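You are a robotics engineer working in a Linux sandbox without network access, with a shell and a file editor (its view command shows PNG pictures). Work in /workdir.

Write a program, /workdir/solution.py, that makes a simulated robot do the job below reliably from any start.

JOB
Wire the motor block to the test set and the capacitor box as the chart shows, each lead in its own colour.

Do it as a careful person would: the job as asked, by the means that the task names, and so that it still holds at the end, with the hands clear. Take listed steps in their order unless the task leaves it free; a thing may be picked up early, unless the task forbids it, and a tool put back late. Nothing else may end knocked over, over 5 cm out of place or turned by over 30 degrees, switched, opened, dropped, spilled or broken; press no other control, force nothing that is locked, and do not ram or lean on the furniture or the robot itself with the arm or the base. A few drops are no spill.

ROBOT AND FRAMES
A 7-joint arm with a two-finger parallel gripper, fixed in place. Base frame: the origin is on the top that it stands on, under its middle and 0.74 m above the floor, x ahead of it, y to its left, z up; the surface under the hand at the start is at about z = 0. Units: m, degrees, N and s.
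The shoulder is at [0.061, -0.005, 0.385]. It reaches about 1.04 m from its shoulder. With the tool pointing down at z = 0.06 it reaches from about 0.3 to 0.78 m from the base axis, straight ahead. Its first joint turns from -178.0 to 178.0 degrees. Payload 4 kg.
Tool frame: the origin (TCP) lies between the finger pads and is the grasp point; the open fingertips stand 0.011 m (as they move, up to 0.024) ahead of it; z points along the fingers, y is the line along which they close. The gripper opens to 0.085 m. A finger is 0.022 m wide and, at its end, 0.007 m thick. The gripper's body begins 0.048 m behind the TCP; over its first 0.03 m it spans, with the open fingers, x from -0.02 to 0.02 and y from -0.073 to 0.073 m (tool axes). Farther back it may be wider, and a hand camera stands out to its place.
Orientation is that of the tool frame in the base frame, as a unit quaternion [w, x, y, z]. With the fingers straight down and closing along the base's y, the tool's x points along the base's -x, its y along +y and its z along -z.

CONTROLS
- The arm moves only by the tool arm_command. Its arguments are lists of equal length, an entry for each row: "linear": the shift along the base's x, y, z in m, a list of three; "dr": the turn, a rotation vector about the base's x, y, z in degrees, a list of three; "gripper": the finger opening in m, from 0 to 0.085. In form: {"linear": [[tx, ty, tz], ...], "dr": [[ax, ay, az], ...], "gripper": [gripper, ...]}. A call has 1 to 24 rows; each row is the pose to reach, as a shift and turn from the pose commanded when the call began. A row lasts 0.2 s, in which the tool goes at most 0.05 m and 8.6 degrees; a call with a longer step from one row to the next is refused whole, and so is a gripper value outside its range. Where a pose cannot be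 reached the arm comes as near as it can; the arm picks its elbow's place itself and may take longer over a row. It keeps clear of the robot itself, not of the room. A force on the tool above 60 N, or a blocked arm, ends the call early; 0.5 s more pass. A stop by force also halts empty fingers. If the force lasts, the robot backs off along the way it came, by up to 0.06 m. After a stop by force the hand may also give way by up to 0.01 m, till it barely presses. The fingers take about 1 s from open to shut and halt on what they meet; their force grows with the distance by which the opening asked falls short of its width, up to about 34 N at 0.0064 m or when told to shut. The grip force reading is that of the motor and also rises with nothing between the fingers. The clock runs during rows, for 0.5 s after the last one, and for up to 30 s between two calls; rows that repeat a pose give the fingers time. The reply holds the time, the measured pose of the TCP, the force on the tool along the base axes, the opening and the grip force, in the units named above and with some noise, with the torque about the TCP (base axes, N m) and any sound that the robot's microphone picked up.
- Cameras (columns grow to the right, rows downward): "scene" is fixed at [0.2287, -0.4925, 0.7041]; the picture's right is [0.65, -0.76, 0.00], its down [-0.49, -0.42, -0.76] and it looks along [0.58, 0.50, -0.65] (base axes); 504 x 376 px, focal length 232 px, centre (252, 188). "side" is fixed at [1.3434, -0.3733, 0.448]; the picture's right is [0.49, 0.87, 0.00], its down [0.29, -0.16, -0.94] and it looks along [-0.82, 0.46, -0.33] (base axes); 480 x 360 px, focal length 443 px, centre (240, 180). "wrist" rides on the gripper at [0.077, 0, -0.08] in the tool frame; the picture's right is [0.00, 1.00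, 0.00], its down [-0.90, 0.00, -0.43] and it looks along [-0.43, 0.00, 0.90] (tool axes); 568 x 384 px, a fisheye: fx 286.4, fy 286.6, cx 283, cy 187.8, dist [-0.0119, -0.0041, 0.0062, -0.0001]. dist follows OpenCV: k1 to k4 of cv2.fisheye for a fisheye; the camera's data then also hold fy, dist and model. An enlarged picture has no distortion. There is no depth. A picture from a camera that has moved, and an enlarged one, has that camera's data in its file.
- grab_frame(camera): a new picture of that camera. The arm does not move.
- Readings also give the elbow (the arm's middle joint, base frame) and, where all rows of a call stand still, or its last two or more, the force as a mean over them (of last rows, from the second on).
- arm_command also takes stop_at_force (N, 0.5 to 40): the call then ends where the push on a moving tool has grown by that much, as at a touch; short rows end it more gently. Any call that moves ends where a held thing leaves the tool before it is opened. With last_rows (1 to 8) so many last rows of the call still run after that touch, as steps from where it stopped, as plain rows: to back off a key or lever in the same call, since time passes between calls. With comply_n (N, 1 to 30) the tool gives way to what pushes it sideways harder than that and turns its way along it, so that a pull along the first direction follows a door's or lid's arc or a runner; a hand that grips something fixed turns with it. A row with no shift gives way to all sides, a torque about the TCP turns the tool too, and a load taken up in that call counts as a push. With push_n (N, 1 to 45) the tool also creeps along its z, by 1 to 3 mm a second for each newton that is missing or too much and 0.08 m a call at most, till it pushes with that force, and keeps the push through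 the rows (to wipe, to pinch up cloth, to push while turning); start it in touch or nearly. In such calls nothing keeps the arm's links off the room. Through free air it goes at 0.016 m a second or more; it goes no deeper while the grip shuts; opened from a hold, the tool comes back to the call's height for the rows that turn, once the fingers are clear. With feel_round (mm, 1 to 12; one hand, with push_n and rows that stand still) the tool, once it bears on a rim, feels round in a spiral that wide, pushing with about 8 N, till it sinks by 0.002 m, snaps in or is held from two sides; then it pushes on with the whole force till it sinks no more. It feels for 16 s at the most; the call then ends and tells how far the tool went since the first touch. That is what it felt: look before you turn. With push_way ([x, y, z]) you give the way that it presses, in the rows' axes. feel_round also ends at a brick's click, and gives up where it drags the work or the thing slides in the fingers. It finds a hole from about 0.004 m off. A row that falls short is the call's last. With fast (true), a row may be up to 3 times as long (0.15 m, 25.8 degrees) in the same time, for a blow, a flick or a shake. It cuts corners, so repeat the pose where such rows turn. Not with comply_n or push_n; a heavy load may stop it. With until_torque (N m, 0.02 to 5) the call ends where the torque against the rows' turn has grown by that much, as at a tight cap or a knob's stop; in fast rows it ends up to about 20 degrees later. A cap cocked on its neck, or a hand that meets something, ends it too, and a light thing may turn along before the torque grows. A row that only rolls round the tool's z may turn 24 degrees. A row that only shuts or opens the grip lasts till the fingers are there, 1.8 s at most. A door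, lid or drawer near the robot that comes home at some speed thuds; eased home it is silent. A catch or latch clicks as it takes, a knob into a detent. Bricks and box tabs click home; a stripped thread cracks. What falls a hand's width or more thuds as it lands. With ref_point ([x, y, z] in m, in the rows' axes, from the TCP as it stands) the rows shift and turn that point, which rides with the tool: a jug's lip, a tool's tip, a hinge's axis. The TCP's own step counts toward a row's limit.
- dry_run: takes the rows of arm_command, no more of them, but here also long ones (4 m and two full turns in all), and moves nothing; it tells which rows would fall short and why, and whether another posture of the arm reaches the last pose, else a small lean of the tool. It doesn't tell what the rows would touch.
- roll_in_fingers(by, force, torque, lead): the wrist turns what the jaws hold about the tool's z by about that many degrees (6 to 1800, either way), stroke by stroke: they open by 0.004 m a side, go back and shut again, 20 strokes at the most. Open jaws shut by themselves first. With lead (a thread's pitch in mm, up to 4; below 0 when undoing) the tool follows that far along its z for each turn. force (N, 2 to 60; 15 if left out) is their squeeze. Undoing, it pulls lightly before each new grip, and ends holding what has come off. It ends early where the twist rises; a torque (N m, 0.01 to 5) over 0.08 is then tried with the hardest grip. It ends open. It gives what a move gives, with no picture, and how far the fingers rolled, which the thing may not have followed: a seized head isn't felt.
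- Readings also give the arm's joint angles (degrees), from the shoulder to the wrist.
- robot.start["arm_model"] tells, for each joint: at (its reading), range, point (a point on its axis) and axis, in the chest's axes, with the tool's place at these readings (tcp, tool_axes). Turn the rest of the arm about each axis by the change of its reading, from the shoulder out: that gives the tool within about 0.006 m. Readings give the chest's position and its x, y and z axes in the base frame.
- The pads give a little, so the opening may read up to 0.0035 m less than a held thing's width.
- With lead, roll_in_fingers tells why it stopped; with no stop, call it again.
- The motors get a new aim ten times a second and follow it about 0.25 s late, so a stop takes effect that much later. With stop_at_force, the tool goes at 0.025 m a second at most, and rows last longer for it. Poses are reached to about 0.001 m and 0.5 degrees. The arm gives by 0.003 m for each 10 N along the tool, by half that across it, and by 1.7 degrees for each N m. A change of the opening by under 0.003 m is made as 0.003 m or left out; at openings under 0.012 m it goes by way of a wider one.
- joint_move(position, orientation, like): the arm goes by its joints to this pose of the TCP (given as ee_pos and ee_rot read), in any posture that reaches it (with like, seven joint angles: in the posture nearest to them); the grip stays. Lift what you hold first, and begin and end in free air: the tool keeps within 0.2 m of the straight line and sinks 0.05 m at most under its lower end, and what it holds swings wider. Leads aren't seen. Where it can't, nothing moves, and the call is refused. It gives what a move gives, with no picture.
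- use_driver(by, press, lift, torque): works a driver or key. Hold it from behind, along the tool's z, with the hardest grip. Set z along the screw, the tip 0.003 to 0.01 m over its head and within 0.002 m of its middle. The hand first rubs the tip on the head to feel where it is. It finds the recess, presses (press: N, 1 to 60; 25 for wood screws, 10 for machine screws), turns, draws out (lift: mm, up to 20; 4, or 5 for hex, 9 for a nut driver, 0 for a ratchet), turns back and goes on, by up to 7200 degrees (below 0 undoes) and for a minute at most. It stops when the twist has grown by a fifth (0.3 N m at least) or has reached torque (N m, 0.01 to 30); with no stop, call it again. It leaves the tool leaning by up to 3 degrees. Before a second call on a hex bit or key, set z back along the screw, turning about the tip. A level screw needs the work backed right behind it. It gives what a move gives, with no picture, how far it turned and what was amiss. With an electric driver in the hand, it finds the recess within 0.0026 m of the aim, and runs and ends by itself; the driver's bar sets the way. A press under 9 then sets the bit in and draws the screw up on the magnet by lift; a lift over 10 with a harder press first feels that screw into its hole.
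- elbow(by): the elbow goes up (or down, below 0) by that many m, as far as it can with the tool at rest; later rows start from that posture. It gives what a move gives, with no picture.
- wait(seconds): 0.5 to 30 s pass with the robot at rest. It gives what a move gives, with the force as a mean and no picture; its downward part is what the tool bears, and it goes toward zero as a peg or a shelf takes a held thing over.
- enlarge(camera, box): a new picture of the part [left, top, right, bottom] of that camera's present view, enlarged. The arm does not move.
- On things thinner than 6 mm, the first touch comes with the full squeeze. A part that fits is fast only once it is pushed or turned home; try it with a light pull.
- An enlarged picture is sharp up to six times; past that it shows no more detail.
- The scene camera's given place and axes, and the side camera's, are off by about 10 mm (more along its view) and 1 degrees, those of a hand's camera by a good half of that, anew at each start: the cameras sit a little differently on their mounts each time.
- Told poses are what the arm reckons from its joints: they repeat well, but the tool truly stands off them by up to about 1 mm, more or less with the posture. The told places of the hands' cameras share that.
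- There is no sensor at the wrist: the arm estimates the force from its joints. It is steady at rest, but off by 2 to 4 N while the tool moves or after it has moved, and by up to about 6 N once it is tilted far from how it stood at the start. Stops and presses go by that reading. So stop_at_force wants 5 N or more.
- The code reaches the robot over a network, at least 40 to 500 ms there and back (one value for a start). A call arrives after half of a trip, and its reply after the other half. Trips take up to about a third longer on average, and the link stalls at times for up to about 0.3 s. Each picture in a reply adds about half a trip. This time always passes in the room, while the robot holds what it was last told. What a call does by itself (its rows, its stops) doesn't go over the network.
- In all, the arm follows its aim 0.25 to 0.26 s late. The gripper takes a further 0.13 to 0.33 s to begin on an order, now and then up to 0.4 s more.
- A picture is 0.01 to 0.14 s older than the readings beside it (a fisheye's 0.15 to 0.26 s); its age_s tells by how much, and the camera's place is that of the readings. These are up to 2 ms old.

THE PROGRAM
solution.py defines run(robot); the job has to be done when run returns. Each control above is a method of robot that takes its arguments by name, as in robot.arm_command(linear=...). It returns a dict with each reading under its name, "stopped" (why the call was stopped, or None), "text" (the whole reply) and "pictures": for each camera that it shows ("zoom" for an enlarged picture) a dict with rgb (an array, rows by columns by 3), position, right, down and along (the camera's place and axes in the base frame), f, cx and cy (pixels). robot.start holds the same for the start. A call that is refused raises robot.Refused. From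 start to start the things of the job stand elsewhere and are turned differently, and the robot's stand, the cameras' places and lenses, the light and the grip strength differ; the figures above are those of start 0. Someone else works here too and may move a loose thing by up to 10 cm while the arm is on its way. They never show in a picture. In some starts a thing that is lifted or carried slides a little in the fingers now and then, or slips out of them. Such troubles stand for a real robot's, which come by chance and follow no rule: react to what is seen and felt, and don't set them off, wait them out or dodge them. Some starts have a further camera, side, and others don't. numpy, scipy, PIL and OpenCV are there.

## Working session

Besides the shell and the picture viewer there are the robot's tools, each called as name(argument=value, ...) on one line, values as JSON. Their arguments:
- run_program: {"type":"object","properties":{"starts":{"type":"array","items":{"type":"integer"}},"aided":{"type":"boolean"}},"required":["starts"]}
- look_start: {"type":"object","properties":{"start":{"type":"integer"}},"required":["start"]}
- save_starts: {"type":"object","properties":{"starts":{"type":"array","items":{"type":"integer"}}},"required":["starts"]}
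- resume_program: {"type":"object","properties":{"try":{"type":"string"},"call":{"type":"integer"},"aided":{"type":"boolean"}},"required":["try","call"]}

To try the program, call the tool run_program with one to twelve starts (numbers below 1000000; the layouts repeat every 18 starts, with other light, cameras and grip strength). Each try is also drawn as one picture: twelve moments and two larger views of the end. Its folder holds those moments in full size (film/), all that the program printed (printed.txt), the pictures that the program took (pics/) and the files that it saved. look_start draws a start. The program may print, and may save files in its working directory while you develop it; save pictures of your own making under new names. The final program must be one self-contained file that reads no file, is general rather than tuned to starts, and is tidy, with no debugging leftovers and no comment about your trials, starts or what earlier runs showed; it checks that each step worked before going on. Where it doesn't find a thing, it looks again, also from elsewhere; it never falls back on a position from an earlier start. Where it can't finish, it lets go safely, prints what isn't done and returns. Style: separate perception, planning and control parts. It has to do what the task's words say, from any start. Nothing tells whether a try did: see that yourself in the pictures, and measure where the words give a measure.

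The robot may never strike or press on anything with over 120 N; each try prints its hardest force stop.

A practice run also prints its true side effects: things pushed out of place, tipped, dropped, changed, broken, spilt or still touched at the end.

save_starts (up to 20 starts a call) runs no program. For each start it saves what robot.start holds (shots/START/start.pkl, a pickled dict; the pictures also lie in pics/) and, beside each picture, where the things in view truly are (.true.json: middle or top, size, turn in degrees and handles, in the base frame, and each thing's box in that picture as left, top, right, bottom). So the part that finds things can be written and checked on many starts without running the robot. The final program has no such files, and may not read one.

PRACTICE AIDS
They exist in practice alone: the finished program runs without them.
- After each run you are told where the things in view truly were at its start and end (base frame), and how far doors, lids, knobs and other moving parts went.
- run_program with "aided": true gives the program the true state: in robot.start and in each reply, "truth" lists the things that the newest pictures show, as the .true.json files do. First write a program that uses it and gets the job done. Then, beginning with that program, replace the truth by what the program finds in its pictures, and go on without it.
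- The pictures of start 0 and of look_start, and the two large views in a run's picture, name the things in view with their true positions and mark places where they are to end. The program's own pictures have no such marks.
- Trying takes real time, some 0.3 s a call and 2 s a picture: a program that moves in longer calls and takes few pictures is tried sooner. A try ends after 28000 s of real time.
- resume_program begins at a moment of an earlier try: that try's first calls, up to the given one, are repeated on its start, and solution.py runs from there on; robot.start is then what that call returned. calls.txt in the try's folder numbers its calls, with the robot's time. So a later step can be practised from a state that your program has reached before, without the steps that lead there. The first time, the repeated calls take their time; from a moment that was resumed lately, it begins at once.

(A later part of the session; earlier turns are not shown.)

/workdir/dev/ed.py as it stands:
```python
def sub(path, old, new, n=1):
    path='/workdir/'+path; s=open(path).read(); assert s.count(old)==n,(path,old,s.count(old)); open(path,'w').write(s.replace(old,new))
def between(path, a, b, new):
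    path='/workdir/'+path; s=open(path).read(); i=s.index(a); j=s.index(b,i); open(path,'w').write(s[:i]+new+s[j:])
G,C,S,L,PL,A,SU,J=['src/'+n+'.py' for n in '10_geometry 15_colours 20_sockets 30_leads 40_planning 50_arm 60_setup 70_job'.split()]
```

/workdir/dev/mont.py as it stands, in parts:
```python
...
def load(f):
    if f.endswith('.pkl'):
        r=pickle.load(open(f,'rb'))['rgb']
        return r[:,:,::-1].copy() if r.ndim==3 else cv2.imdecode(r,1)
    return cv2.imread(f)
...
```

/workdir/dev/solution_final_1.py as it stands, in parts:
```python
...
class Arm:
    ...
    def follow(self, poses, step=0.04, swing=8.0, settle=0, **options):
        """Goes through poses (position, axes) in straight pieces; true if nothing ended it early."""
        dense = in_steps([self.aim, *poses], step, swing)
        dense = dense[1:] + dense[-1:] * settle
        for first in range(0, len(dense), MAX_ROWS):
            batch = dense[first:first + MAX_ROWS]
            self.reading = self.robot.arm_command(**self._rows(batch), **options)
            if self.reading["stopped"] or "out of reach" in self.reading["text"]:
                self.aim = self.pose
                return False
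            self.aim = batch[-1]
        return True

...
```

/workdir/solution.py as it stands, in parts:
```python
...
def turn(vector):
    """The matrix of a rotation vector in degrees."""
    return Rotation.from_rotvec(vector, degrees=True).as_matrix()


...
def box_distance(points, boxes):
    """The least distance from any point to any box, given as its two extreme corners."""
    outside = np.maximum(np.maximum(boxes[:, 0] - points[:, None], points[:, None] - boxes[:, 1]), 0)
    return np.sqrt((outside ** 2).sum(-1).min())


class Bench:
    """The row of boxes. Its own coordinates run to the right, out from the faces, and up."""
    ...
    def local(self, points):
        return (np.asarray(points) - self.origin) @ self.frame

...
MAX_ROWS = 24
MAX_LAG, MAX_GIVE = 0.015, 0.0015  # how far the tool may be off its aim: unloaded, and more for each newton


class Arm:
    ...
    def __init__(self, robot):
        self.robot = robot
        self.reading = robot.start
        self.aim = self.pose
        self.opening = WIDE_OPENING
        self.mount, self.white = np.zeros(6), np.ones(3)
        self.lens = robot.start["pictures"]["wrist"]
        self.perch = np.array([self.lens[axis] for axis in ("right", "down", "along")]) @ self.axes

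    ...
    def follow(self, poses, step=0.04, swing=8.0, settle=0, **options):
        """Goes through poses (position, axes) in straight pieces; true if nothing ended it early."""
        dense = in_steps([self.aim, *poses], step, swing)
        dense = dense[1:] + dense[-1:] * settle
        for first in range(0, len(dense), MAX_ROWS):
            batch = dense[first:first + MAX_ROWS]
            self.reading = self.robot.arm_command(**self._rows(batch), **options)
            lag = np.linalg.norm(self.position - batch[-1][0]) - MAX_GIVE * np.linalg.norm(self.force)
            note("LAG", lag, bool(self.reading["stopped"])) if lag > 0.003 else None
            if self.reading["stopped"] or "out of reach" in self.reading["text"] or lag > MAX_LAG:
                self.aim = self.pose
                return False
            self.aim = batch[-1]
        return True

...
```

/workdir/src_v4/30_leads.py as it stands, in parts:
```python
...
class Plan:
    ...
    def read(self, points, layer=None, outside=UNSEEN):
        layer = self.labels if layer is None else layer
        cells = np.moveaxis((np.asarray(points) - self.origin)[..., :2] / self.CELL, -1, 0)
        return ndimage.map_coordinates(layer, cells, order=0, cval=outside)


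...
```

run_program(starts=[112,113,114,115,116,117,200,204,206,207,210,213])

```text
start 112: the program ran to its end; ended at 853 s after 372 calls; force stops 0; side effects: none; picture: runs/017_start112/film.png
truly, at the start (base frame, m): red test lead middle [0.502, -0.055, 0.003]; red test plug middle [0.246, -0.071, 0.007], turned -165.0 degrees; red test plug middle [0.757, -0.036, 0.007], turned 170.0 degrees; blue test lead middle [0.393, -0.046, 0.003]; blue test plug middle [0.137, -0.061, 0.007], turned -172.0 degrees; blue test plug middle [0.648, -0.031, 0.007], turned 172.0 degrees; yellow test lead middle [0.598, 0.008, 0.003]; yellow test plug middle [0.342, -0.003, 0.007], turned -172.0 degrees; yellow test plug middle [0.854, 0.019, 0.007], turned 166.0 degrees; brown test lead middle [0.405, 0.094, 0.003]; brown test plug middle [0.149, 0.079, 0.007], turned -168.0 degrees; brown test plug middle [0.66, 0.11, 0.007], turned 170.0 degrees; green test lead middle [0.483, 0.117, 0.003]; green test plug middle [0.227, 0.114, 0.007], turned -139.0 degrees; green test plug middle [0.739, 0.119, 0.007], turned 93.0 degrees
truly, at the end (base frame, m): red test lead middle [0.491, 0.036, 0.026]; red test plug middle [0.317, 0.138, 0.045], turned 105.0 degrees; red test plug middle [0.664, 0.138, 0.045], turned 93.0 degrees; blue test lead middle [0.392, 0.034, 0.025]; blue test plug middle [0.221, 0.138, 0.045], turned 179.0 degrees; blue test plug middle [0.559, 0.138, 0.045], turned -55.0 degrees; yellow test lead middle [0.569, 0.025, 0.019]; yellow test plug middle [0.421, 0.138, 0.045], turned 66.0 degrees; yellow test plug middle [0.716, 0.138, 0.045], turned -144.0 degrees; brown test lead middle [0.344, 0.038, 0.018]; brown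 test plug middle [0.173, 0.138, 0.045], turned 180.0 degrees; brown test plug middle [0.513, 0.138, 0.045], turned 123.0 degrees; green test lead middle [0.357, 0.016, 0.017]; green test plug middle [0.269, 0.138, 0.045], turned 177.0 degrees; green test plug middle [0.467, 0.138, 0.045], turned -56.0 degrees
Looking again: the cable does not lie free.
All ten plugs are home.
t 852.7 calls 372 {'pinch': 5, 'the cable does not lie free': 1}

start 113: the program ran to its end; ended at 806 s after 388 calls; force stops 0; side effects: none; picture: runs/017_start113/film.png
truly, at the start (base frame, m): red test lead middle [0.621, -0.035, 0.003]; red test plug middle [0.366, -0.061, 0.007], turned -166.0 degrees; red test plug middle [0.875, -0.008, 0.007], turned -179.0 degrees; blue test lead middle [0.475, -0.019, 0.003]; blue test plug middle [0.219, -0.028, 0.007], turned -174.0 degrees; blue test plug middle [0.73, 0.005, 0.007], turned -175.0 degrees; yellow test lead middle [0.598, 0.095, 0.004]; yellow test plug middle [0.346, 0.121, 0.007], turned 92.0 degrees; yellow test plug middle [0.853, 0.08, 0.007], turned 94.0 degrees; brown test lead middle [0.49, 0.081, 0.004]; brown test plug middle [0.238, 0.047, 0.007], turned 116.0 degrees; brown test plug middle [0.739, 0.126, 0.007], turned 19.0 degrees; green test lead middle [0.52, 0.078, 0.003]; green test plug middle [0.269, 0.089, 0.007], turned -108.0 degrees; green test plug middle [0.771, 0.073, 0.007], turned -127.0 degrees
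truly, at the end (base frame, m): red test lead middle [0.491, 0.038, 0.024]; red test plug middle [0.317, 0.138, 0.045], turned 128.0 degrees; red test plug middle [0.664, 0.138, 0.045], turned 98.0 degrees; blue test lead middle [0.392, 0.036, 0.022]; blue test plug middle [0.221, 0.138, 0.045], turned 179.0 degrees; blue test plug middle [0.559, 0.138, 0.045], turned 26.0 degrees; yellow test lead middle [0.532, 0.07, 0.034]; yellow test plug middle [0.421, 0.138, 0.045], turned 48.0 degrees; yellow test plug middle [0.716, 0.138, 0.045], turned -93.0 degrees; brown test lead middle [0.342, 0.039, 0.022]; brown test plug middle [0.173, 0.138, 0.045], turned 180.0 degrees; brown test plug middle [0.513, 0.138, 0.045], turned -52.0 degrees; green test lead middle [0.406, 0.028, 0.018]; green test plug middle [0.269, 0.138, 0.045], turned 175.0 degrees; green test plug middle [0.467, 0.137, 0.045], turned -2.0 degrees
Looking again: the plug has slipped in the fingers.
All ten plugs are home.
t 806.0 calls 388 {'the plug has slipped in the fingers': 1, 'pinch': 4, 'FELT short': 1}

start 114: the program ran to its end; ended at 904 s after 419 calls; force stops 0; side effects: none; picture: runs/017_start114/film.png
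truly, at the start (base frame, m): red test lead middle [0.611, -0.041, 0.004]; red test plug middle [0.361, -0.01, 0.007], turned -90.0 degrees; red test plug middle [0.863, -0.065, 0.007], turned 80.0 degrees; blue test lead middle [0.478, -0.048, 0.004]; blue test plug middle [0.225, -0.049, 0.007], turned 96.0 degrees; blue test plug middle [0.728, -0.036, 0.007], turned -81.0 degrees; yellow test lead middle [0.626, 0.129, 0.003]; yellow test plug middle [0.371, 0.145, 0.007], turned -177.0 degrees; yellow test plug middle [0.882, 0.113, 0.007], turned 160.0 degrees; brown test lead middle [0.49, 0.058, 0.004]; brown test plug middle [0.252, 0.133, 0.007], turned -32.0 degrees; brown test plug middle [0.742, 0.036, 0.007], turned 115.0 degrees; green test lead middle [0.412, 0.103, 0.003]; green test plug middle [0.164, 0.092, 0.007], turned 118.0 degrees; green test plug middle [0.664, 0.115, 0.007], turned 116.0 degrees
truly, at the end (base frame, m): red test lead middle [0.487, 0.06, 0.027]; red test plug middle [0.317, 0.138, 0.045], turned 107.0 degrees; red test plug middle [0.664, 0.138, 0.045], turned -21.0 degrees; blue test lead middle [0.383, 0.037, 0.02]; blue test plug middle [0.221, 0.138, 0.045], turned -180.0 degrees; blue test plug middle [0.559, 0.138, 0.045], turned -178.0 degrees; yellow test lead middle [0.561, 0.057, 0.027]; yellow test plug middle [0.421, 0.138, 0.045], turned 166.0 degrees; yellow test plug middle [0.716, 0.138, 0.045], turned -164.0 degrees; brown test lead middle [0.336, 0.04, 0.018]; brown test plug middle [0.173, 0.138, 0.045], turned 180.0 degrees; brown test plug middle [0.513, 0.138, 0.045], turned -93.0 degrees; green test lead middle [0.373, 0.026, 0.016]; green test plug middle [0.269, 0.138, 0.045], turned 175.0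 degrees; green test plug middle [0.467, 0.138, 0.045], turned 0.0 degrees
Looking again: the hand did not get there.
All ten plugs are home.
t 904.1 calls 419 {'pinch': 7, 'FELT short': 1, 'the hand did not get there': 1}

start 115: the program ran to its end; ended at 1305 s after 548 calls; force stops 0; side effects: none; picture: runs/017_start115/film.png
truly, at the start (base frame, m): red test lead middle [0.466, 0.093, 0.004]; red test plug middle [0.718, 0.131, 0.007], turned -126.0 degrees; red test plug middle [0.211, 0.082, 0.007], turned 17.0 degrees; blue test lead middle [0.575, 0.088, 0.003]; blue test plug middle [0.828, 0.116, 0.007], turned -22.0 degrees; blue test plug middle [0.321, 0.076, 0.007], turned -70.0 degrees; yellow test lead middle [0.4, 0.032, 0.003]; yellow test plug middle [0.656, 0.029, 0.007], turned 5.0 degrees; yellow test plug middle [0.144, 0.035, 0.007], turned -17.0 degrees; brown test lead middle [0.541, -0.062, 0.004]; brown test plug middle [0.795, -0.051, 0.007], turned 54.0 degrees; brown test plug middle [0.286, -0.07, 0.007], turned -167.0 degrees; green test lead middle [0.403, -0.055, 0.003]; green test plug middle [0.655, -0.075, 0.007], turned 167.0 degrees; green test plug middle [0.148, -0.048, 0.007], turned -121.0 degrees
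truly, at the end (base frame, m): red test lead middle [0.477, 0.007, 0.034]; red test plug middle [0.633, -0.088, 0.045], turned -47.0 degrees; red test plug middle [0.286, -0.088, 0.045], turned 15.0 degrees; blue test lead middle [0.558, 0.017, 0.023]; blue test plug middle [0.729, -0.088, 0.045], turned -4.0 degrees; blue test plug middle [0.391, -0.088, 0.045], turned 129.0 degrees; yellow test lead middle [0.378, 0.022, 0.019]; yellow test plug middle [0.529, -0.088, 0.045], turned -138.0 degrees; yellow test plug middle [0.234, -0.088, 0.045], turned 2.0 degrees; brown test lead middle [0.597, 0.01, 0.019]; brown test plug middle [0.777, -0.088, 0.045], turned -1.0 degrees; brown test plug middle [0.437, -0.088, 0.045], turned 46.0 degrees; green test lead middle [0.553, 0.018, 0.017]; green test plug middle [0.681, -0.088, 0.045], turned -28.0 degrees; green test plug middle [0.483, -0.088, 0.045], turned 30.0 degrees
Looking again: the lead did not come along.
Looking again: the plug is not where it was seen.
Looking again: the plug is not where it was seen.
Looking again: the plug is not where it was seen.
Looking again: the fingers missed the cable.
Looking again: the lead did not come along.
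The hand is caught; working it free.
All ten plugs are home.
t 1304.0 calls 548 {'pinch': 10, 'the lead did not come along': 2, 'the plug is not where it was seen': 3, 'the fingers missed the cable': 1, 'SNAG': 1}

start 116: the program ran to its end; ended at 743 s after 359 calls; force stops 0; side effects: none; picture: runs/017_start116/film.png
truly, at the start (base frame, m): red test lead middle [0.554, -0.042, 0.003]; red test plug middle [0.299, -0.053, 0.007], turned -169.0 degrees; red test plug middle [0.81, -0.031, 0.007], turned 168.0 degrees; blue test lead middle [0.414, -0.002, 0.003]; blue test plug middle [0.158, 0.004, 0.007], turned -175.0 degrees; blue test plug middle [0.67, -0.008, 0.007], turned 177.0 degrees; yellow test lead middle [0.62, 0.109, 0.003]; yellow test plug middle [0.367, 0.141, 0.007], turned -12.0 degrees; yellow test plug middle [0.876, 0.096, 0.007], turned -169.0 degrees; brown test lead middle [0.504, 0.029, 0.003]; brown test plug middle [0.249, 0.025, 0.007], turned -178.0 degrees; brown test plug middle [0.759, 0.05, 0.007], turned 170.0 degrees; green test lead middle [0.507, 0.129, 0.003]; green test plug middle [0.251, 0.126, 0.007], turned 149.0 degrees; green test plug middle [0.763, 0.126, 0.007], turned -145.0 degrees; wiring chart middle [0.816, 0.326, 0.133], turned -18.0 degrees
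truly, at the end (base frame, m): red test lead middle [0.492, 0.036, 0.025]; red test plug middle [0.317, 0.138, 0.045], turned 147.0 degrees; red test plug middle [0.664, 0.138, 0.045], turned 77.0 degrees; blue test lead middle [0.404, 0.038, 0.02]; blue test plug middle [0.221, 0.138, 0.045], turned 180.0 degrees; blue test plug middle [0.559, 0.138, 0.045], turned -40.0 degrees; yellow test lead middle [0.585, 0.03, 0.02]; yellow test plug middle [0.421, 0.138, 0.045], turned 151.0 degrees; yellow test plug middle [0.716, 0.138, 0.045], turned -51.0 degrees; brown test lead middle [0.343, 0.038, 0.018]; brown test plug middle [0.173, 0.138, 0.045], turned 180.0 degrees; brown test plug middle [0.513, 0.138, 0.045], turned -15.0 degrees; green test lead middle [0.395, 0.025, 0.019]; green test plug middle [0.269, 0.138, 0.045], turned 176.0 degrees; green test plug middle [0.467, 0.138, 0.045], turned -8.0 degrees
All ten plugs are home.
t 742.7 calls 359 {'pinch': 4}

start 117: the program ran to its end; ended at 1038 s after 464 calls; force stops 0; side effects: none; picture: runs/017_start117/film.png
truly, at the start (base frame, m): red test lead middle [0.393, 0.115, 0.003]; red test plug middle [0.649, 0.108, 0.007], turned 7.0 degrees; red test plug middle [0.137, 0.122, 0.007], turned -16.0 degrees; blue test lead middle [0.534, -0.05, 0.004]; blue test plug middle [0.789, -0.037, 0.007], turned 27.0 degrees; blue test plug middle [0.28, -0.067, 0.007], turned 73.0 degrees; yellow test lead middle [0.4, 0.065, 0.003]; yellow test plug middle [0.655, 0.045, 0.007], turned 1.0 degrees; yellow test plug middle [0.144, 0.084, 0.007], turned -21.0 degrees; brown test lead middle [0.549, 0.0, 0.003]; brown test plug middle [0.805, -0.001, 0.007], turned 20.0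 degrees; brown test plug middle [0.293, -0.001, 0.007], turned -25.0 degrees; green test lead middle [0.389, -0.073, 0.004]; green test plug middle [0.643, -0.06, 0.007], turned 144.0 degrees; green test plug middle [0.135, -0.09, 0.007], turned -81.0 degrees
truly, at the end (base frame, m): red test lead middle [0.459, 0.014, 0.028]; red test plug middle [0.633, -0.088, 0.045], turned -8.0 degrees; red test plug middle [0.286, -0.088, 0.045], turned -53.0 degrees; blue test lead middle [0.562, 0.008, 0.02]; blue test plug middle [0.729, -0.088, 0.045], turned -5.0 degrees; blue test plug middle [0.391, -0.088, 0.045], turned 92.0 degrees; yellow test lead middle [0.379, 0.025, 0.02]; yellow test plug middle [0.529, -0.088, 0.045], turned 67.0 degrees; yellow test plug middle [0.234, -0.088, 0.045], turned 2.0 degrees; brown test lead middle [0.594, 0.0, 0.018]; brown test plug middle [0.777, -0.088, 0.045], turned -180.0 degrees; brown test plug middle [0.437, -0.088, 0.045], turned 167.0 degrees; green test lead middle [0.585, 0.036, 0.019]; green test plug middle [0.681, -0.088, 0.045], turned -23.0 degrees; green test plug middle [0.483, -0.088, 0.045], turned 20.0 degrees
Looking again: the plug has slipped in the fingers.
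Looking again: the plug has slipped in the fingers.
All ten plugs are home.
t 1037.8 calls 464 {'pinch': 7, 'FELT short': 1, 'the plug has slipped in the fingers': 2}

start 200: the program ran to its end; ended at 1210 s after 530 calls; force stops 0; side effects: none; picture: runs/017_start200/film.png
truly, at the start (base frame, m): red test lead middle [0.437, 0.2, 0.003]; red test plug middle [0.693, 0.195, 0.007], turned 7.0 degrees; red test plug middle [0.181, 0.205, 0.007], turned -16.0 degrees; blue test lead middle [0.646, 0.067, 0.003]; blue test plug middle [0.901, 0.042, 0.007], turned -30.0 degrees; blue test plug middle [0.391, 0.092, 0.007], turned -11.0 degrees; yellow test lead middle [0.444, 0.133, 0.003]; yellow test plug middle [0.699, 0.147, 0.007], turned 9.0 degrees; yellow test plug middle [0.188, 0.119, 0.007], turned -13.0 degrees; brown test lead middle [0.557, 0.042, 0.003]; brown test plug middle [0.805, 0.098, 0.007], turned -153.0 degrees; brown test plug middle [0.302, 0.022, 0.007], turned -11.0 degrees; green test lead middle [0.426, 0.016, 0.003]; green test plug middle [0.682, 0.026, 0.007], turned 23.0 degrees; green test plug middle [0.176, 0.047, 0.007], turned -56.0 degrees
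truly, at the end (base frame, m): red test lead middle [0.466, 0.113, 0.026]; red test plug middle [0.633, 0.012, 0.045], turned -126.0 degrees; red test plug middle [0.286, 0.012, 0.045], turned -80.0 degrees; blue test lead middle [0.561, 0.116, 0.022]; blue test plug middle [0.729, 0.012, 0.045], turned -180.0 degrees; blue test plug middle [0.391, 0.012, 0.045], turned 180.0 degrees; yellow test lead middle [0.385, 0.125, 0.019]; yellow test plug middle [0.529, 0.012, 0.045], turned -101.0 degrees; yellow test plug middle [0.234, 0.012, 0.045], turned 48.0 degrees; brown test lead middle [0.602, 0.106, 0.018]; brown test plug middle [0.777, 0.012, 0.045], turned 0.0 degrees; brown test plug middle [0.437, 0.012, 0.045], turned 21.0 degrees; green test lead middle [0.572, 0.122, 0.021]; green test plug middle [0.681, 0.012, 0.045], turned -14.0 degrees; green test plug middle [0.483, 0.012, 0.045], turned 26.0 degrees
Looking again: the lead did not come along.
Looking again: something is in the way of the fingers.
Looking again: the lead did not come along.
All ten plugs are home.
t 1209.8 calls 530 {'pinch': 11, 'the lead did not come along': 2, 'something is in the way of the fingers': 1}

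start 204: the program ran to its end; ended at 1043 s after 455 calls; force stops 0; side effects: none; picture: runs/017_start204/film.png
truly, at the start (base frame, m): red test lead middle [0.611, -0.041, 0.004]; red test plug middle [0.361, -0.01, 0.007], turned -90.0 degrees; red test plug middle [0.863, -0.065, 0.007], turned 80.0 degrees; blue test lead middle [0.478, -0.048, 0.004]; blue test plug middle [0.225, -0.049, 0.007], turned 96.0 degrees; blue test plug middle [0.728, -0.036, 0.007], turned -81.0 degrees; yellow test lead middle [0.626, 0.129, 0.003]; yellow test plug middle [0.371, 0.145, 0.007], turned -177.0 degrees; yellow test plug middle [0.882, 0.113, 0.007], turned 160.0 degrees; brown test lead middle [0.49, 0.058, 0.004]; brown test plug middle [0.252, 0.133, 0.007], turned -32.0 degrees; brown test plug middle [0.742, 0.036, 0.007], turned 115.0 degrees; green test lead middle [0.412, 0.103, 0.003]; green test plug middle [0.164, 0.092, 0.007], turned 118.0 degrees; green test plug middle [0.664, 0.115, 0.007], turned 116.0 degrees
truly, at the end (base frame, m): red test lead middle [0.483, 0.057, 0.032]; red test plug middle [0.317, 0.138, 0.045], turned 98.0 degrees; red test plug middle [0.664, 0.138, 0.045], turned -176.0 degrees; blue test lead middle [0.381, 0.035, 0.026]; blue test plug middle [0.221, 0.138, 0.045], turned -178.0 degrees; blue test plug middle [0.559, 0.138, 0.045], turned -127.0 degrees; yellow test lead middle [0.559, 0.026, 0.019]; yellow test plug middle [0.421, 0.138, 0.045], turned 102.0 degrees; yellow test plug middle [0.716, 0.138, 0.045], turned -159.0 degrees; brown test lead middle [0.342, 0.037, 0.019]; brown test plug middle [0.173, 0.138, 0.045], turned 179.0 degrees; brown test plug middle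 [0.513, 0.138, 0.045], turned -131.0 degrees; green test lead middle [0.385, 0.021, 0.018]; green test plug middle [0.269, 0.138, 0.045], turned 178.0 degrees; green test plug middle [0.467, 0.138, 0.045], turned -152.0 degrees
All ten plugs are home.
t 1043.0 calls 455 {'pinch': 8, 'FELT short': 1}

start 206: the program ran to its end; ended at 885 s after 379 calls; force stops 0; side effects: none; picture: runs/017_start206/film.png
truly, at the start (base frame, m): red test lead middle [0.554, -0.042, 0.003]; red test plug middle [0.299, -0.053, 0.007], turned -169.0 degrees; red test plug middle [0.81, -0.031, 0.007], turned 168.0 degrees; blue test lead middle [0.414, -0.002, 0.003]; blue test plug middle [0.158, 0.004, 0.007], turned -175.0 degrees; blue test plug middle [0.67, -0.008, 0.007], turned 177.0 degrees; yellow test lead middle [0.62, 0.109, 0.003]; yellow test plug middle [0.367, 0.141, 0.007], turned -12.0 degrees; yellow test plug middle [0.876, 0.096, 0.007], turned -169.0 degrees; brown test lead middle [0.504, 0.029, 0.003]; brown test plug middle [0.249, 0.025, 0.007], turned -178.0 degrees; brown test plug middle [0.759, 0.05, 0.007], turned 170.0 degrees; green test lead middle [0.507, 0.129, 0.003]; green test plug middle [0.251, 0.126, 0.007], turned 149.0 degrees; green test plug middle [0.763, 0.126, 0.007], turned -145.0 degrees
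truly, at the end (base frame, m): red test lead middle [0.491, 0.037, 0.026]; red test plug middle [0.317, 0.138, 0.045], turned 144.0 degrees; red test plug middle [0.664, 0.138, 0.045], turned 88.0 degrees; blue test lead middle [0.391, 0.035, 0.024]; blue test plug middle [0.221, 0.138, 0.045], turned 180.0 degrees; blue test plug middle [0.559, 0.138, 0.045], turned 3.0 degrees; yellow test lead middle [0.568, 0.025, 0.019]; yellow test plug middle [0.421, 0.138, 0.045], turned 122.0 degrees; yellow test plug middle [0.716, 0.138, 0.045], turned -70.0 degrees; brown test lead middle [0.349, 0.036, 0.021]; brown test plug middle [0.173, 0.138, 0.045], turned 179.0 degrees; brown test plug middle [0.513, 0.138, 0.045], turned -34.0 degrees; green test lead middle [0.378, 0.018, 0.016]; green test plug middle [0.269, 0.138, 0.045], turned 174.0 degrees; green test plug middle [0.467, 0.138, 0.045], turned -122.0 degrees
All ten plugs are home.
t 884.4 calls 379 {'pinch': 5}

start 207: the program ran to its end; ended at 921 s after 433 calls; force stops 0; side effects: none; picture: runs/017_start207/film.png
truly, at the start (base frame, m): red test lead middle [0.393, 0.115, 0.003]; red test plug middle [0.649, 0.108, 0.007], turned 7.0 degrees; red test plug middle [0.137, 0.122, 0.007], turned -16.0 degrees; blue test lead middle [0.534, -0.05, 0.004]; blue test plug middle [0.789, -0.037, 0.007], turned 27.0 degrees; blue test plug middle [0.28, -0.067, 0.007], turned 73.0 degrees; yellow test lead middle [0.4, 0.065, 0.003]; yellow test plug middle [0.655, 0.045, 0.007], turned 1.0 degrees; yellow test plug middle [0.144, 0.084, 0.007], turned -21.0 degrees; brown test lead middle [0.549, 0.0, 0.003]; brown test plug middle [0.805, -0.001, 0.007], turned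 20.0 degrees; brown test plug middle [0.293, -0.001, 0.007], turned -25.0 degrees; green test lead middle [0.389, -0.073, 0.004]; green test plug middle [0.643, -0.06, 0.007], turned 144.0 degrees; green test plug middle [0.135, -0.09, 0.007], turned -81.0 degrees
truly, at the end (base frame, m): red test lead middle [0.459, 0.013, 0.027]; red test plug middle [0.633, -0.088, 0.045], turned -107.0 degrees; red test plug middle [0.286, -0.088, 0.045], turned -76.0 degrees; blue test lead middle [0.558, 0.013, 0.019]; blue test plug middle [0.729, -0.088, 0.045], turned -5.0 degrees; blue test plug middle [0.391, -0.088, 0.045], turned 29.0 degrees; yellow test lead middle [0.382, 0.025, 0.018]; yellow test plug middle [0.529, -0.088, 0.045], turned 55.0 degrees; yellow test plug middle [0.234, -0.088, 0.045], turned 2.0 degrees; brown test lead middle [0.606, 0.013, 0.021]; brown test plug middle [0.777, -0.088, 0.045], turned 0.0 degrees; brown test plug middle [0.437, -0.088, 0.045], turned 35.0 degrees; green test lead middle [0.58, 0.037, 0.019]; green test plug middle [0.681, -0.088, 0.045], turned -55.0 degrees; green test plug middle [0.483, -0.088, 0.045], turned 47.0 degrees
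Looking again: something is in the way of the fingers.
All ten plugs are home.
t 921.3 calls 433 {'pinch': 7, 'something is in the way of the fingers': 1}

start 210: the program ran to its end; ended at 889 s after 405 calls; force stops 0; side effects: none; picture: runs/017_start210/film.png
truly, at the start (base frame, m): red test lead middle [0.558, -0.04, 0.003]; red test plug middle [0.302, -0.047, 0.007], turned -170.0 degrees; red test plug middle [0.814, -0.033, 0.007], turned 167.0 degrees; blue test lead middle [0.456, -0.075, 0.003]; blue test plug middle [0.2, -0.07, 0.007], turned -177.0 degrees; blue test plug middle [0.712, -0.079, 0.007], turned 172.0 degrees; yellow test lead middle [0.595, 0.081, 0.003]; yellow test plug middle [0.34, 0.106, 0.007], turned -6.0 degrees; yellow test plug middle [0.85, 0.058, 0.007], turned 163.0 degrees; brown test lead middle [0.514, 0.124, 0.003]; brown test plug middle [0.258, 0.137, 0.007], turned -161.0 degrees; brown test plug middle [0.77, 0.113, 0.007], turned -168.0 degrees; green test lead middle [0.409, 0.09, 0.003]; green test plug middle [0.156, 0.049, 0.007], turned -144.0 degrees; green test plug middle [0.661, 0.134, 0.007], turned 11.0 degrees
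truly, at the end (base frame, m): red test lead middle [0.495, 0.039, 0.027]; red test plug middle [0.317, 0.138, 0.045], turned 142.0 degrees; red test plug middle [0.664, 0.138, 0.045], turned -134.0 degrees; blue test lead middle [0.392, 0.033, 0.026]; blue test plug middle [0.221, 0.138, 0.045], turned 180.0 degrees; blue test plug middle [0.559, 0.138, 0.045], turned -176.0 degrees; yellow test lead middle [0.565, 0.026, 0.019]; yellow test plug middle [0.421, 0.138, 0.045], turned 53.0 degrees; yellow test plug middle [0.716, 0.138, 0.045], turned -157.0 degrees; brown test lead middle [0.343, 0.037, 0.02]; brown test plug middle [0.173, 0.138, 0.045], turned 180.0 degrees; brown test plug middle [0.513, 0.138, 0.045], turned -138.0 degrees; green test lead middle [0.386, 0.016, 0.019]; green test plug middle [0.269, 0.138, 0.045], turned 177.0 degrees; green test plug middle [0.467, 0.138, 0.045], turned -167.0 degrees
All ten plugs are home.
t 888.1 calls 405 {'pinch': 5, 'FELT short': 1}

start 213: the program ran to its end; ended at 919 s after 413 calls; force stops 0; side effects: none; picture: runs/017_start213/film.png
truly, at the start (base frame, m): red test lead middle [0.652, -0.043, 0.003]; red test plug middle [0.397, -0.075, 0.007], turned -164.0 degrees; red test plug middle [0.905, -0.012, 0.007], turned 173.0 degrees; blue test lead middle [0.529, 0.079, 0.004]; blue test plug middle [0.278, 0.122, 0.007], turned -6.0 degrees; blue test plug middle [0.782, 0.054, 0.007], turned 173.0 degrees; yellow test lead middle [0.647, 0.032, 0.003]; yellow test plug middle [0.392, 0.02, 0.007], turned -171.0 degrees; yellow test plug middle [0.902, 0.052, 0.007], turned 173.0 degrees; brown test lead middle [0.456, 0.039, 0.003]; brown test plug middle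 [0.2, 0.031, 0.007], turned -160.0 degrees; brown test plug middle [0.712, 0.049, 0.007], turned 171.0 degrees; green test lead middle [0.433, 0.094, 0.003]; green test plug middle [0.182, 0.081, 0.007], turned 143.0 degrees; green test plug middle [0.686, 0.101, 0.007], turned 100.0 degrees
truly, at the end (base frame, m): red test lead middle [0.491, 0.036, 0.027]; red test plug middle [0.317, 0.138, 0.045], turned 141.0 degrees; red test plug middle [0.664, 0.138, 0.045], turned 120.0 degrees; blue test lead middle [0.387, 0.048, 0.025]; blue test plug middle [0.221, 0.138, 0.045], turned 178.0 degrees; blue test plug middle [0.559, 0.138, 0.045], turned -148.0 degrees; yellow test lead middle [0.567, 0.025, 0.019]; yellow test plug middle [0.421, 0.138, 0.045], turned 68.0 degrees; yellow test plug middle [0.716, 0.138, 0.045], turned -111.0 degrees; brown test lead middle [0.344, 0.039, 0.019]; brown test plug middle [0.173, 0.138, 0.045], turned 180.0 degrees; brown test plug middle [0.513, 0.138, 0.045], turned 86.0 degrees; green test lead middle [0.401, 0.034, 0.022]; green test plug middle [0.269, 0.138, 0.045], turned -176.0 degrees; green test plug middle [0.467, 0.138, 0.045], turned -172.0 degrees
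Looking again: the plug has slipped in the fingers.
Looking again: the lead did not come along.
All ten plugs are home.
t 918.2 calls 413 {'pinch': 5, 'the plug has slipped in the fingers': 1, 'the lead did not come along': 1}
```

```bash
cd /workdir; python3 dev/final.py; grep -H "^LAG" runs/017*/log.txt | grep False | sort -k2 -rn | head -8; cat runs/017*/log.txt | grep -E "^  \[[0-9]+\] (arm_c|joint)" | sed -E 's/.*q=\[[^]]*\]//; s/STOP .*/[STOP]/; s/-?[0-9]+(\.[0-9]+)?/N/g' | cut -c1-200 | sort | uniq -c | sort -rn | head; grep -h -B4 "SETBACK the plug has slipped" runs/017*/log.txt | cut -c1-130; grep -h -B5 "did not get there" runs/017_start114/log.txt | cut -c1-300
```

```text
unused arg haul_route plan
1570 lines
runs/017_start114/log.txt:LAG 0.158 False
runs/017_start204/log.txt:LAG 0.099 False
runs/017_start200/log.txt:LAG 0.09 False
runs/017_start200/log.txt:LAG 0.013 False
runs/017_start115/log.txt:LAG 0.008 False
runs/017_start117/log.txt:LAG 0.004 False
runs/017_start117/log.txt:LAG 0.004 False
runs/017_start115/log.txt:LAG 0.004 False
   3432  
    120  heard: snap 
     42  stopped in row N: the force on the tool changed by as much as was asked; the commanded pose now lies on the row's line, as far along as the tool got [STOP]
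      4  the tool went since the first touch: [N, N, N] stopped in row N: it sank and bears again, or is held from two sides; the commanded pose is now the measured one [STOP]
      3  out of reach, approached as far as the arm can: row N (row N: joint N, N at its end (N is at the shoulder); short by N m and N degrees) 
      1  the tool went since the first touch: [N, N, N] 
      1  stopped in row N: the held thing left the tool; the commanded pose is now the measured one [STOP]
      1  out of reach, approached as far as the arm can: row N (row N: joint N at its end (N is at the shoulder); short by N m and N degrees) 
  [71] arm_c t=126.6 p=[0.4664, 0.0987, 0.0669] F=[0.04, -0.57, 2.01] g=0.0129 q=[-41, 69, -37, 108, -14, 26, 124] 
  [72] pic
  fit [ 0.372  0.23  -0.563] pitch 0.0 0.886
  fit [-0.739  0.251  4.938] pitch 17.713 0.944
SETBACK the plug has slipped in the fingers
--
  [124] arm_c t=284.7 p=[0.48, -0.0516, 0.0797] F=[-1.14, 2.67, 0.26] g=0.0129 q=[40, 63, 28, 103, 26, 39, -137] 
  [125] pic
  fit [-0.184 -0.236  1.487] pitch -0.001 0.706
  fit [-1.286  0.116  8.139] pitch 14.032 0.714
SETBACK the plug has slipped in the fingers
--
  [230] arm_c t=531.7 p=[0.4817, -0.0491, 0.0642] F=[-1.73, 3.32, 0.45] g=0.0129 q=[45, 67, 36, 103, 13, 35, -125] 
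  [231] pic
  fit [ 0.617 -0.296 -5.761] pitch 0.0 0.727
  fit [ 0.091 -0.408 -1.396] pitch 13.452 0.743
SETBACK the plug has slipped in the fingers
--
  [150] arm_c t=330.8 p=[0.2701, 0.0989, 0.0637] F=[-1.11, 0.43, -1.27] g=0.0128 q=[-55, 72, -34, 138, -20, 3, 143] 
  [151] pic
  fit [ 0.26  -0.216 -0.79 ] pitch -0.024 0.676
  fit [ 0.549 -0.186 -0.043] pitch 14.231 0.686
SETBACK the plug has slipped in the fingers
ROUND 15 call 352 t=762.5 filled=[0, 2, 3, 4, 5, 6, 8, 9] [7, 1]
serve blue 7 True [0.209 0.171 0.006] -116
  [353] dry every row is in reach
  [354] arm_c t=771.2 p=[0.4274, -0.043, 0.18] F=[2.4, 0.3, -1.4] g=0.0849 q=[-69, 68, -86, 144, 112, 57, -57] out of reach, approached as far as the arm can: row 10 (row 10: joint 4 at its end (1 is at the shoulder); short by 0.02 m and 8.0 degrees) 
LAG 0.158 False
SETBACK the hand did not get there
```

```bash
cd /workdir && grep -H -B2 -A5 "held thing left" runs/017*/log.txt | cut -c10-175; echo; grep -h -B2 -A2 -E "LAG 0.013 False|LAG 0.09 False" runs/017_start200/log.txt | cut -c1-250; echo; grep -h -B3 -A3 -E "LAG 0.099 False" runs/017_start204/log.txt | cut -c1-250; echo;  grep -h -B1 -E "LAG 0.008 False" runs/017_start115/log.txt | cut -c1-250
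```

```text
start115/log.txt-  down [0.457 0.287 0.806] [ 1.1 -0.1 -1. ]
start115/log.txt-  [338] arm_c t=801.1 p=[0.5441, 0.0353, 0.0294] F=[0.59, -0.79, -1.11] g=0.0128 q=[69, 92, 62, 128, 29, -41, -117] 
start115/log.txt:  [339] arm_c t=806.2 p=[0.5173, 0.0453, 0.1024] F=[1.8, 2.7, -2.9] g=0.0128 q=[73, 79, 67, 135, 36, -36, -114] stopped in row 6: the held thing left
start115/log.txt-LAG 0.094 True
start115/log.txt-SETBACK the lead did not come along
start115/log.txt-  [340] arm_c t=807.4 p=[0.5172, 0.0451, 0.1026] F=[1.6, 0.65, -2.67] g=0.0128 q=[73, 79, 67, 135, 36, -36, -114] 
start115/log.txt-  [341] arm_c t=811.0 p=[0.5162, 0.0475, 0.099] F=[1.6, -0.1, -3.2] g=0.0133 q=[73, 80, 67, 135, 35, -38, -113] 
start115/log.txt-  [342] arm_c t=815.1 p=[0.5161, 0.0475, 0.0317] F=[0.3, -0.5, -3.1] g=0.0133 q=[73, 92, 60, 132, 25, -40, -116] stopped in row 4: the force on the t

  [326] arm_c t=742.1 p=[0.5913, 0.1535, 0.0264] F=[-0.18, -0.19, 3.44] g=0.0029 q=[24, 89, 57, 32, -59, 104, -175] 
  [327] arm_c t=748.6 p=[0.5481, 0.1174, 0.0463] F=[1.6, 0.2, -0.6] g=0.0029 q=[32, 95, 89, 66, -93, 116, -175] out of reach, approached as far as the arm can: row 14 (row 14: joint 6, 7 at its end (1 is at the shoulder); short by 0.016 m and 1.0 deg
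LAG 0.013 False
SETBACK the lead did not come along
  [328] arm_c t=749.7 p=[0.5481, 0.1173, 0.0465] F=[1.55, 0.25, -0.66] g=0.0029 q=[32, 95, 89, 66, -93, 116, -175] 
--
  [330] arm_c t=753.3 p=[0.5479, 0.1167, 0.0308] F=[1.19, 0.8, 0.3] g=0.0259 q=[31, 93, 82, 65, -88, 110, -175] 
  [331] arm_c t=755.8 p=[0.5577, 0.1088, 0.0674] F=[-1.0, 0.5, -1.4] g=0.0259 q=[30, 93, 89, 64, -91, 117, -175] out of reach, approached as far as the arm can: row 3 (row 3: joint 6, 7 at its end (1 is at the shoulder); short by 0.02 m and 0.0 degre
LAG 0.09 False
  [332] arm_c t=760.5 p=[0.5046, 0.1958, 0.2371] F=[-0.75, 0.44, -0.21] g=0.0851 q=[67, 57, 74, 87, -42, 76, -81] 
  [333] joint t=763.7 p=[0.5056, 0.1947, 0.2369] F=[-0.2, 0.3, -0.6] g=0.0851 q=[44, 39, 23, 86, -3, 62, -113] 

  [211] arm_c t=492.5 p=[0.5975, 0.0557, 0.0302] F=[-0.02, -1.41, -0.55] g=0.0023 q=[-4, 94, -76, 39, 79, 107, 175] 
  [212] arm_c t=494.3 p=[0.5975, 0.0557, 0.0302] F=[-0.07, -1.39, -0.56] g=0.0164 q=[-4, 94, -76, 39, 79, 107, 175] 
  [213] arm_c t=496.2 p=[0.6045, 0.0619, 0.0582] F=[0.1, -2.0, -0.2] g=0.0164 q=[-3, 98, -96, 38, 97, 117, 174] out of reach, approached as far as the arm can: row 2 (row 2: joint 6, 7 at its end (1 is at the shoulder); short by 0.01 m and 0.0 degree
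LAG 0.099 False
  [214] arm_c t=501.1 p=[0.475, -0.046, 0.2363] F=[-1.59, 1.07, 0.47] g=0.0851 q=[-57, 54, -75, 103, 43, 63, 60] 
  [215] joint t=505.0 p=[0.4755, -0.0455, 0.2375] F=[0.0, -1.0, 0.9] g=0.0851 q=[-23, 29, -10, 104, -10, 50, 111] 
  [216] arm_c t=506.8 p=[0.4752, -0.0455, 0.2372] F=[0.0, -0.91, 0.96] g=0.0851 q=[-23, 29, -10, 104, -10, 50, 111] 

  [516] arm_c t=1228.2 p=[0.5069, 0.0108, 0.0318] F=[-0.16, 0.68, 0.72] g=0.016 q=[13, 74, 41, 73, -48, 82, -172] 
LAG 0.008 False
```

```bash
cd /workdir && python3 - <<'EOF'
import sys; sys.path.insert(0, 'dev')
from ed import *
sub(A, "MAX_LAG, MAX_GIVE = 0.015, 0.0015  # how far the tool may be off its aim: unloaded, and more for each newton\n", "")
between(A, "            lag = np.linalg", "                self.aim = self.pose\n                return False", """            if self.reading["stopped"] or "out of reach" in self.reading["text"]:\n""")
EOF
python3 dev/final.py; diff solution.py dev/solution_final_1.py
python3 - <<'EOF'
import glob,re,pickle,numpy as np, importlib.util
spec=importlib.util.spec_from_file_location('sol','/workdir/solution.py'); S=importlib.util.module_from_spec(spec); import sys; sys.modules['sol']=S; spec.loader.exec_module(S)
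st=pickle.load(open(sorted(glob.glob('/workdir/shots/*/start.pkl'))[0],'rb')); M=st['arm_model']
J=M['joints'] if isinstance(M,dict) and 'joints' in M else M
chest=np.array(st['chest position'])
def fk(q):
    R=np.eye(3); t=np.zeros(3); pts=[]
    for j,a in zip(J,q):
        p=np.array(j['point']); ax=np.array(j['axis']); pts.append(R@p+t+chest)
        r=S.turn(ax*(a-j['at'])); t=R@(p-r@p)+t; R=R@r
    return np.array(pts), R@np.array(M['tcp'])+t+chest
for d in sorted(glob.glob('/workdir/runs/01[47]_*')):
    b=S.Bench(pickle.load(open(d+'/state00.pkl','rb'))['sockets']); best=[]
    for l in open(d+'/log.txt'):
        m=re.match(r'  \[(\d+)\].* p=(\[[^]]*\]).* q=(\[[^]]*\])',l)
        if not m or int(m[1])<3: continue
        q=eval(m[3]); pts,tcp=fk(q)
        seg=np.vstack([np.linspace(pts[1],pts[3],12),np.linspace(pts[3],pts[5],12)])
        best.append((round(float(S.box_distance(b.local(seg),b.fixtures)),3),int(m[1]),round(float(np.linalg.norm(tcp-eval(m[2]))),3)))
    print(d[-12:],min(best),end=' | ')
EOF
```

```text
unused arg haul_route plan
1568 lines
1265d1264
<         print("The hand is caught; working it free.")
1550,1551c1549
<             except (Setback, self.robot.Refused) as setback:
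<                 print(f"Looking again: {setback}.")
---
>             except (Setback, self.robot.Refused):Traceback (most recent call last):
  File "<stdin>", line 17, in <module>
  File "<stdin>", line 9, in fk
TypeError: string indices must be integers, not 'str'
```

```bash
cd /workdir && python3 - <<'EOF'
import glob,pickle
st=pickle.load(open(sorted(glob.glob('/workdir/shots/*/start.pkl'))[0],'rb')); print(str(st['arm_model'])[:1100])
EOF
```

```text
{'at': [15.85, 23.59, -25.7, 83.63, 10.35, 75.14, 137.61], 'range': [[-175.0, 175.0], [-126.0, 126.0], [-175.0, 175.0], [2.0, 145.0], [-175.0, 175.0], [-117.0, 117.0], [-175.0, 175.0]], 'point': [[0.06, 0.0, -0.1283], [0.0615, -0.0052, 0.0], [0.1442, 0.0117, 0.1928], [0.2212, 0.0395, 0.3867], [0.3661, 0.18, 0.3344], [0.4416, 0.2491, 0.3072], [0.4415, 0.2492, 0.1397]], 'axis': [[0.0, 0.0, 1.0], [-0.2732, 0.962, 0.0], [-0.3849, -0.1093, -0.9164], [-0.6285, 0.7582, 0.1736], [-0.7144, -0.651, 0.2566], [-0.6735, 0.7392, 0.0], [0.0001, 0.0002, 1.0]], 'slides': [False, False, False, False, False, False, False], 'tcp': [0.4415, 0.2492, -0.0023], 'tool_axes': [[-1.0, 0.0008, 0.0002], [0.0008, 1.0, -0.0002], [-0.0001, -0.0002, -1.0]]}
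```

```bash
cd /workdir && cat > dev/links.py <<'EOF'
import glob,re,pickle,sys,numpy as np
sys.path.insert(0,'/workdir'); import solution as S
st=pickle.load(open(sorted(glob.glob('/workdir/shots/*/start.pkl'))[0],'rb')); M=st['arm_model']
chest=np.array(st['chest position'])
def fk(q):
    R=np.eye(3); t=np.zeros(3); pts=[]
    for p,ax,at,a in zip(np.array(M['point']),np.array(M['axis']),M['at'],q):
        pts.append(R@p+t+chest); r=S.turn(ax*(a-at)); t=R@(p-r@p)+t; R=R@r
    return np.array(pts), R@np.array(M['tcp'])+t+chest
for d in sorted(glob.glob('/workdir/runs/01[47]_*')):
    b=S.Bench(pickle.load(open(d+'/state00.pkl','rb'))['sockets']); best=[]
    for l in open(d+'/log.txt'):
        m=re.match(r'  \[(\d+)\].* p=(\[[^]]*\]).* q=(\[[^]]*\])',l)
        if not m or int(m[1])<3: continue
        pts,tcp=fk(eval(m[3]))
        seg=np.vstack([np.linspace(pts[2],pts[3],8),np.linspace(pts[3],pts[5],12)])
        best.append((round(float(S.box_distance(b.local(seg),b.fixtures)),3),int(m[1]),round(float(np.linalg.norm(tcp-eval(m[2]))),3)))
    print(d.split('/')[-1],min(best),end=' | ')
EOF
python3 dev/links.py
```

```text
014_start1 (0.096, 189, 0.01) | 014_start10 (0.107, 83, 0.012) | 014_start12 (0.097, 99, 0.007) | 014_start13 (0.146, 395, 0.009) | 014_start17 (0.074, 41, 0.006) | 014_start4 (0.138, 113, 0.004) | 014_start6 (0.05, 266, 0.004) | 014_start7 (0.132, 285, 0.005) | 017_start112 (0.139, 92, 0.004) | 017_start113 (0.098, 104, 0.006) | 017_start114 (0.092, 395, 0.01) | 017_start115 (0.095, 515, 0.009) | 017_start116 (0.149, 140, 0.009) | 017_start117 (0.109, 376, 0.006) | 017_start200 (0.109, 225, 0.012) | 017_start204 (0.053, 211, 0.008) | 017_start206 (0.15, 40, 0.01) | 017_start207 (0.107, 268, 0.005) | 017_start210 (0.105, 81, 0.007) | 017_start213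 (0.094, 39, 0.006) | 
```

```bash
cd /workdir && cat > tmp/l2.py <<'EOF'
exec(open('/workdir/dev/links.py').read().split("for d in sorted")[0])
np.set_printoptions(precision=3,suppress=True,linewidth=150)
for d,n in (('014_start6',266),('017_start204',211),('014_start17',41)):
    d='/workdir/runs/'+d; b=S.Bench(pickle.load(open(d+'/state00.pkl','rb'))['sockets']); last=''
    for l in open(d+'/log.txt'):
        if l.startswith('pinch'): last=l
        m=re.match(r'  \[(\d+)\].* p=(\[[^]]*\]).* q=(\[[^]]*\])',l)
        if m and int(m[1])==n:
            pts,tcp=fk(eval(m[3])); seg=np.vstack([np.linspace(pts[2],pts[3],8),np.linspace(pts[3],pts[5],12)])
            print(last.strip()); print(l.strip()[:150]); print('elbow',b.local(pts[3]),'wrist',b.local(pts[5]),'tcp',b.local(tcp), np.array([S.box_distance(b.local(seg),f[None]) for f in b.fixtures]))
print(b.fixtures.reshape(-1,6))
EOF
python3 tmp/l2.py
```

```text
pinch [0.185 0.034 0.007] run 0.062 yaw 42.584 way -92.416 30 to [0.167 0.094 0.031] 120.0
[266] arm_c t=534.5 p=[0.5989, 0.055, 0.0305] F=[1.48, -0.32, -2.03] g=0.0029 q=[-4, 96, -81, 38, 84, 110, 175]
elbow [0.046 0.19  0.347] wrist [0.302 0.015 0.297] tcp [0.166 0.092 0.03 ] [0.29  0.247 0.213 0.315 0.144 0.077 0.05 ]
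pinch [0.184 0.033 0.007] run 0.063 yaw 42.991 way -92.009 30 to [0.166 0.094 0.031] 120.0
[211] arm_c t=492.5 p=[0.5975, 0.0557, 0.0302] F=[-0.02, -1.41, -0.55] g=0.0023 q=[-4, 94, -76, 39, 79, 107, 175]
elbow [0.046 0.19  0.361] wrist [0.3   0.013 0.303] tcp [0.169 0.087 0.032] [0.298 0.254 0.218 0.321 0.143 0.077 0.053]

[41] arm_c t=66.7 p=[0.3258, 0.1135, 0.0964] F=[-0.98, -0.56, -2.59] g=0.0409 q=[29, 65, 40, 101, -45, 82, -162]
elbow [0.12  0.18  0.559] wrist [-0.015  0.034  0.316] tcp [0.188 0.11  0.095] [0.199 0.233 0.319 0.311 0.074 0.174 0.22 ]
[[-0.29  -0.17   0.    -0.078  0.     0.13 ]
 [-0.036 -0.17   0.     0.153  0.     0.085]
 [ 0.202 -0.17   0.     0.313  0.     0.085]
 [-0.057 -0.17   0.     0.173 -0.007  0.007]
 [-0.061 -0.25   0.     0.127 -0.04   0.31 ]
 [ 0.127 -0.4    0.     1.    -0.06   0.28 ]
 [ 0.344 -0.4    0.     1.    -0.005  0.28 ]]
```

```bash
cd /workdir && python3 dev/final.py && cp solution.py dev/solution_final_2.py && grep -n -i -E "open\(|pickle|truth|imwrite|\bnote\(|trial|debug" solution.py
```

```text
unused arg haul_route plan
1568 lines
```

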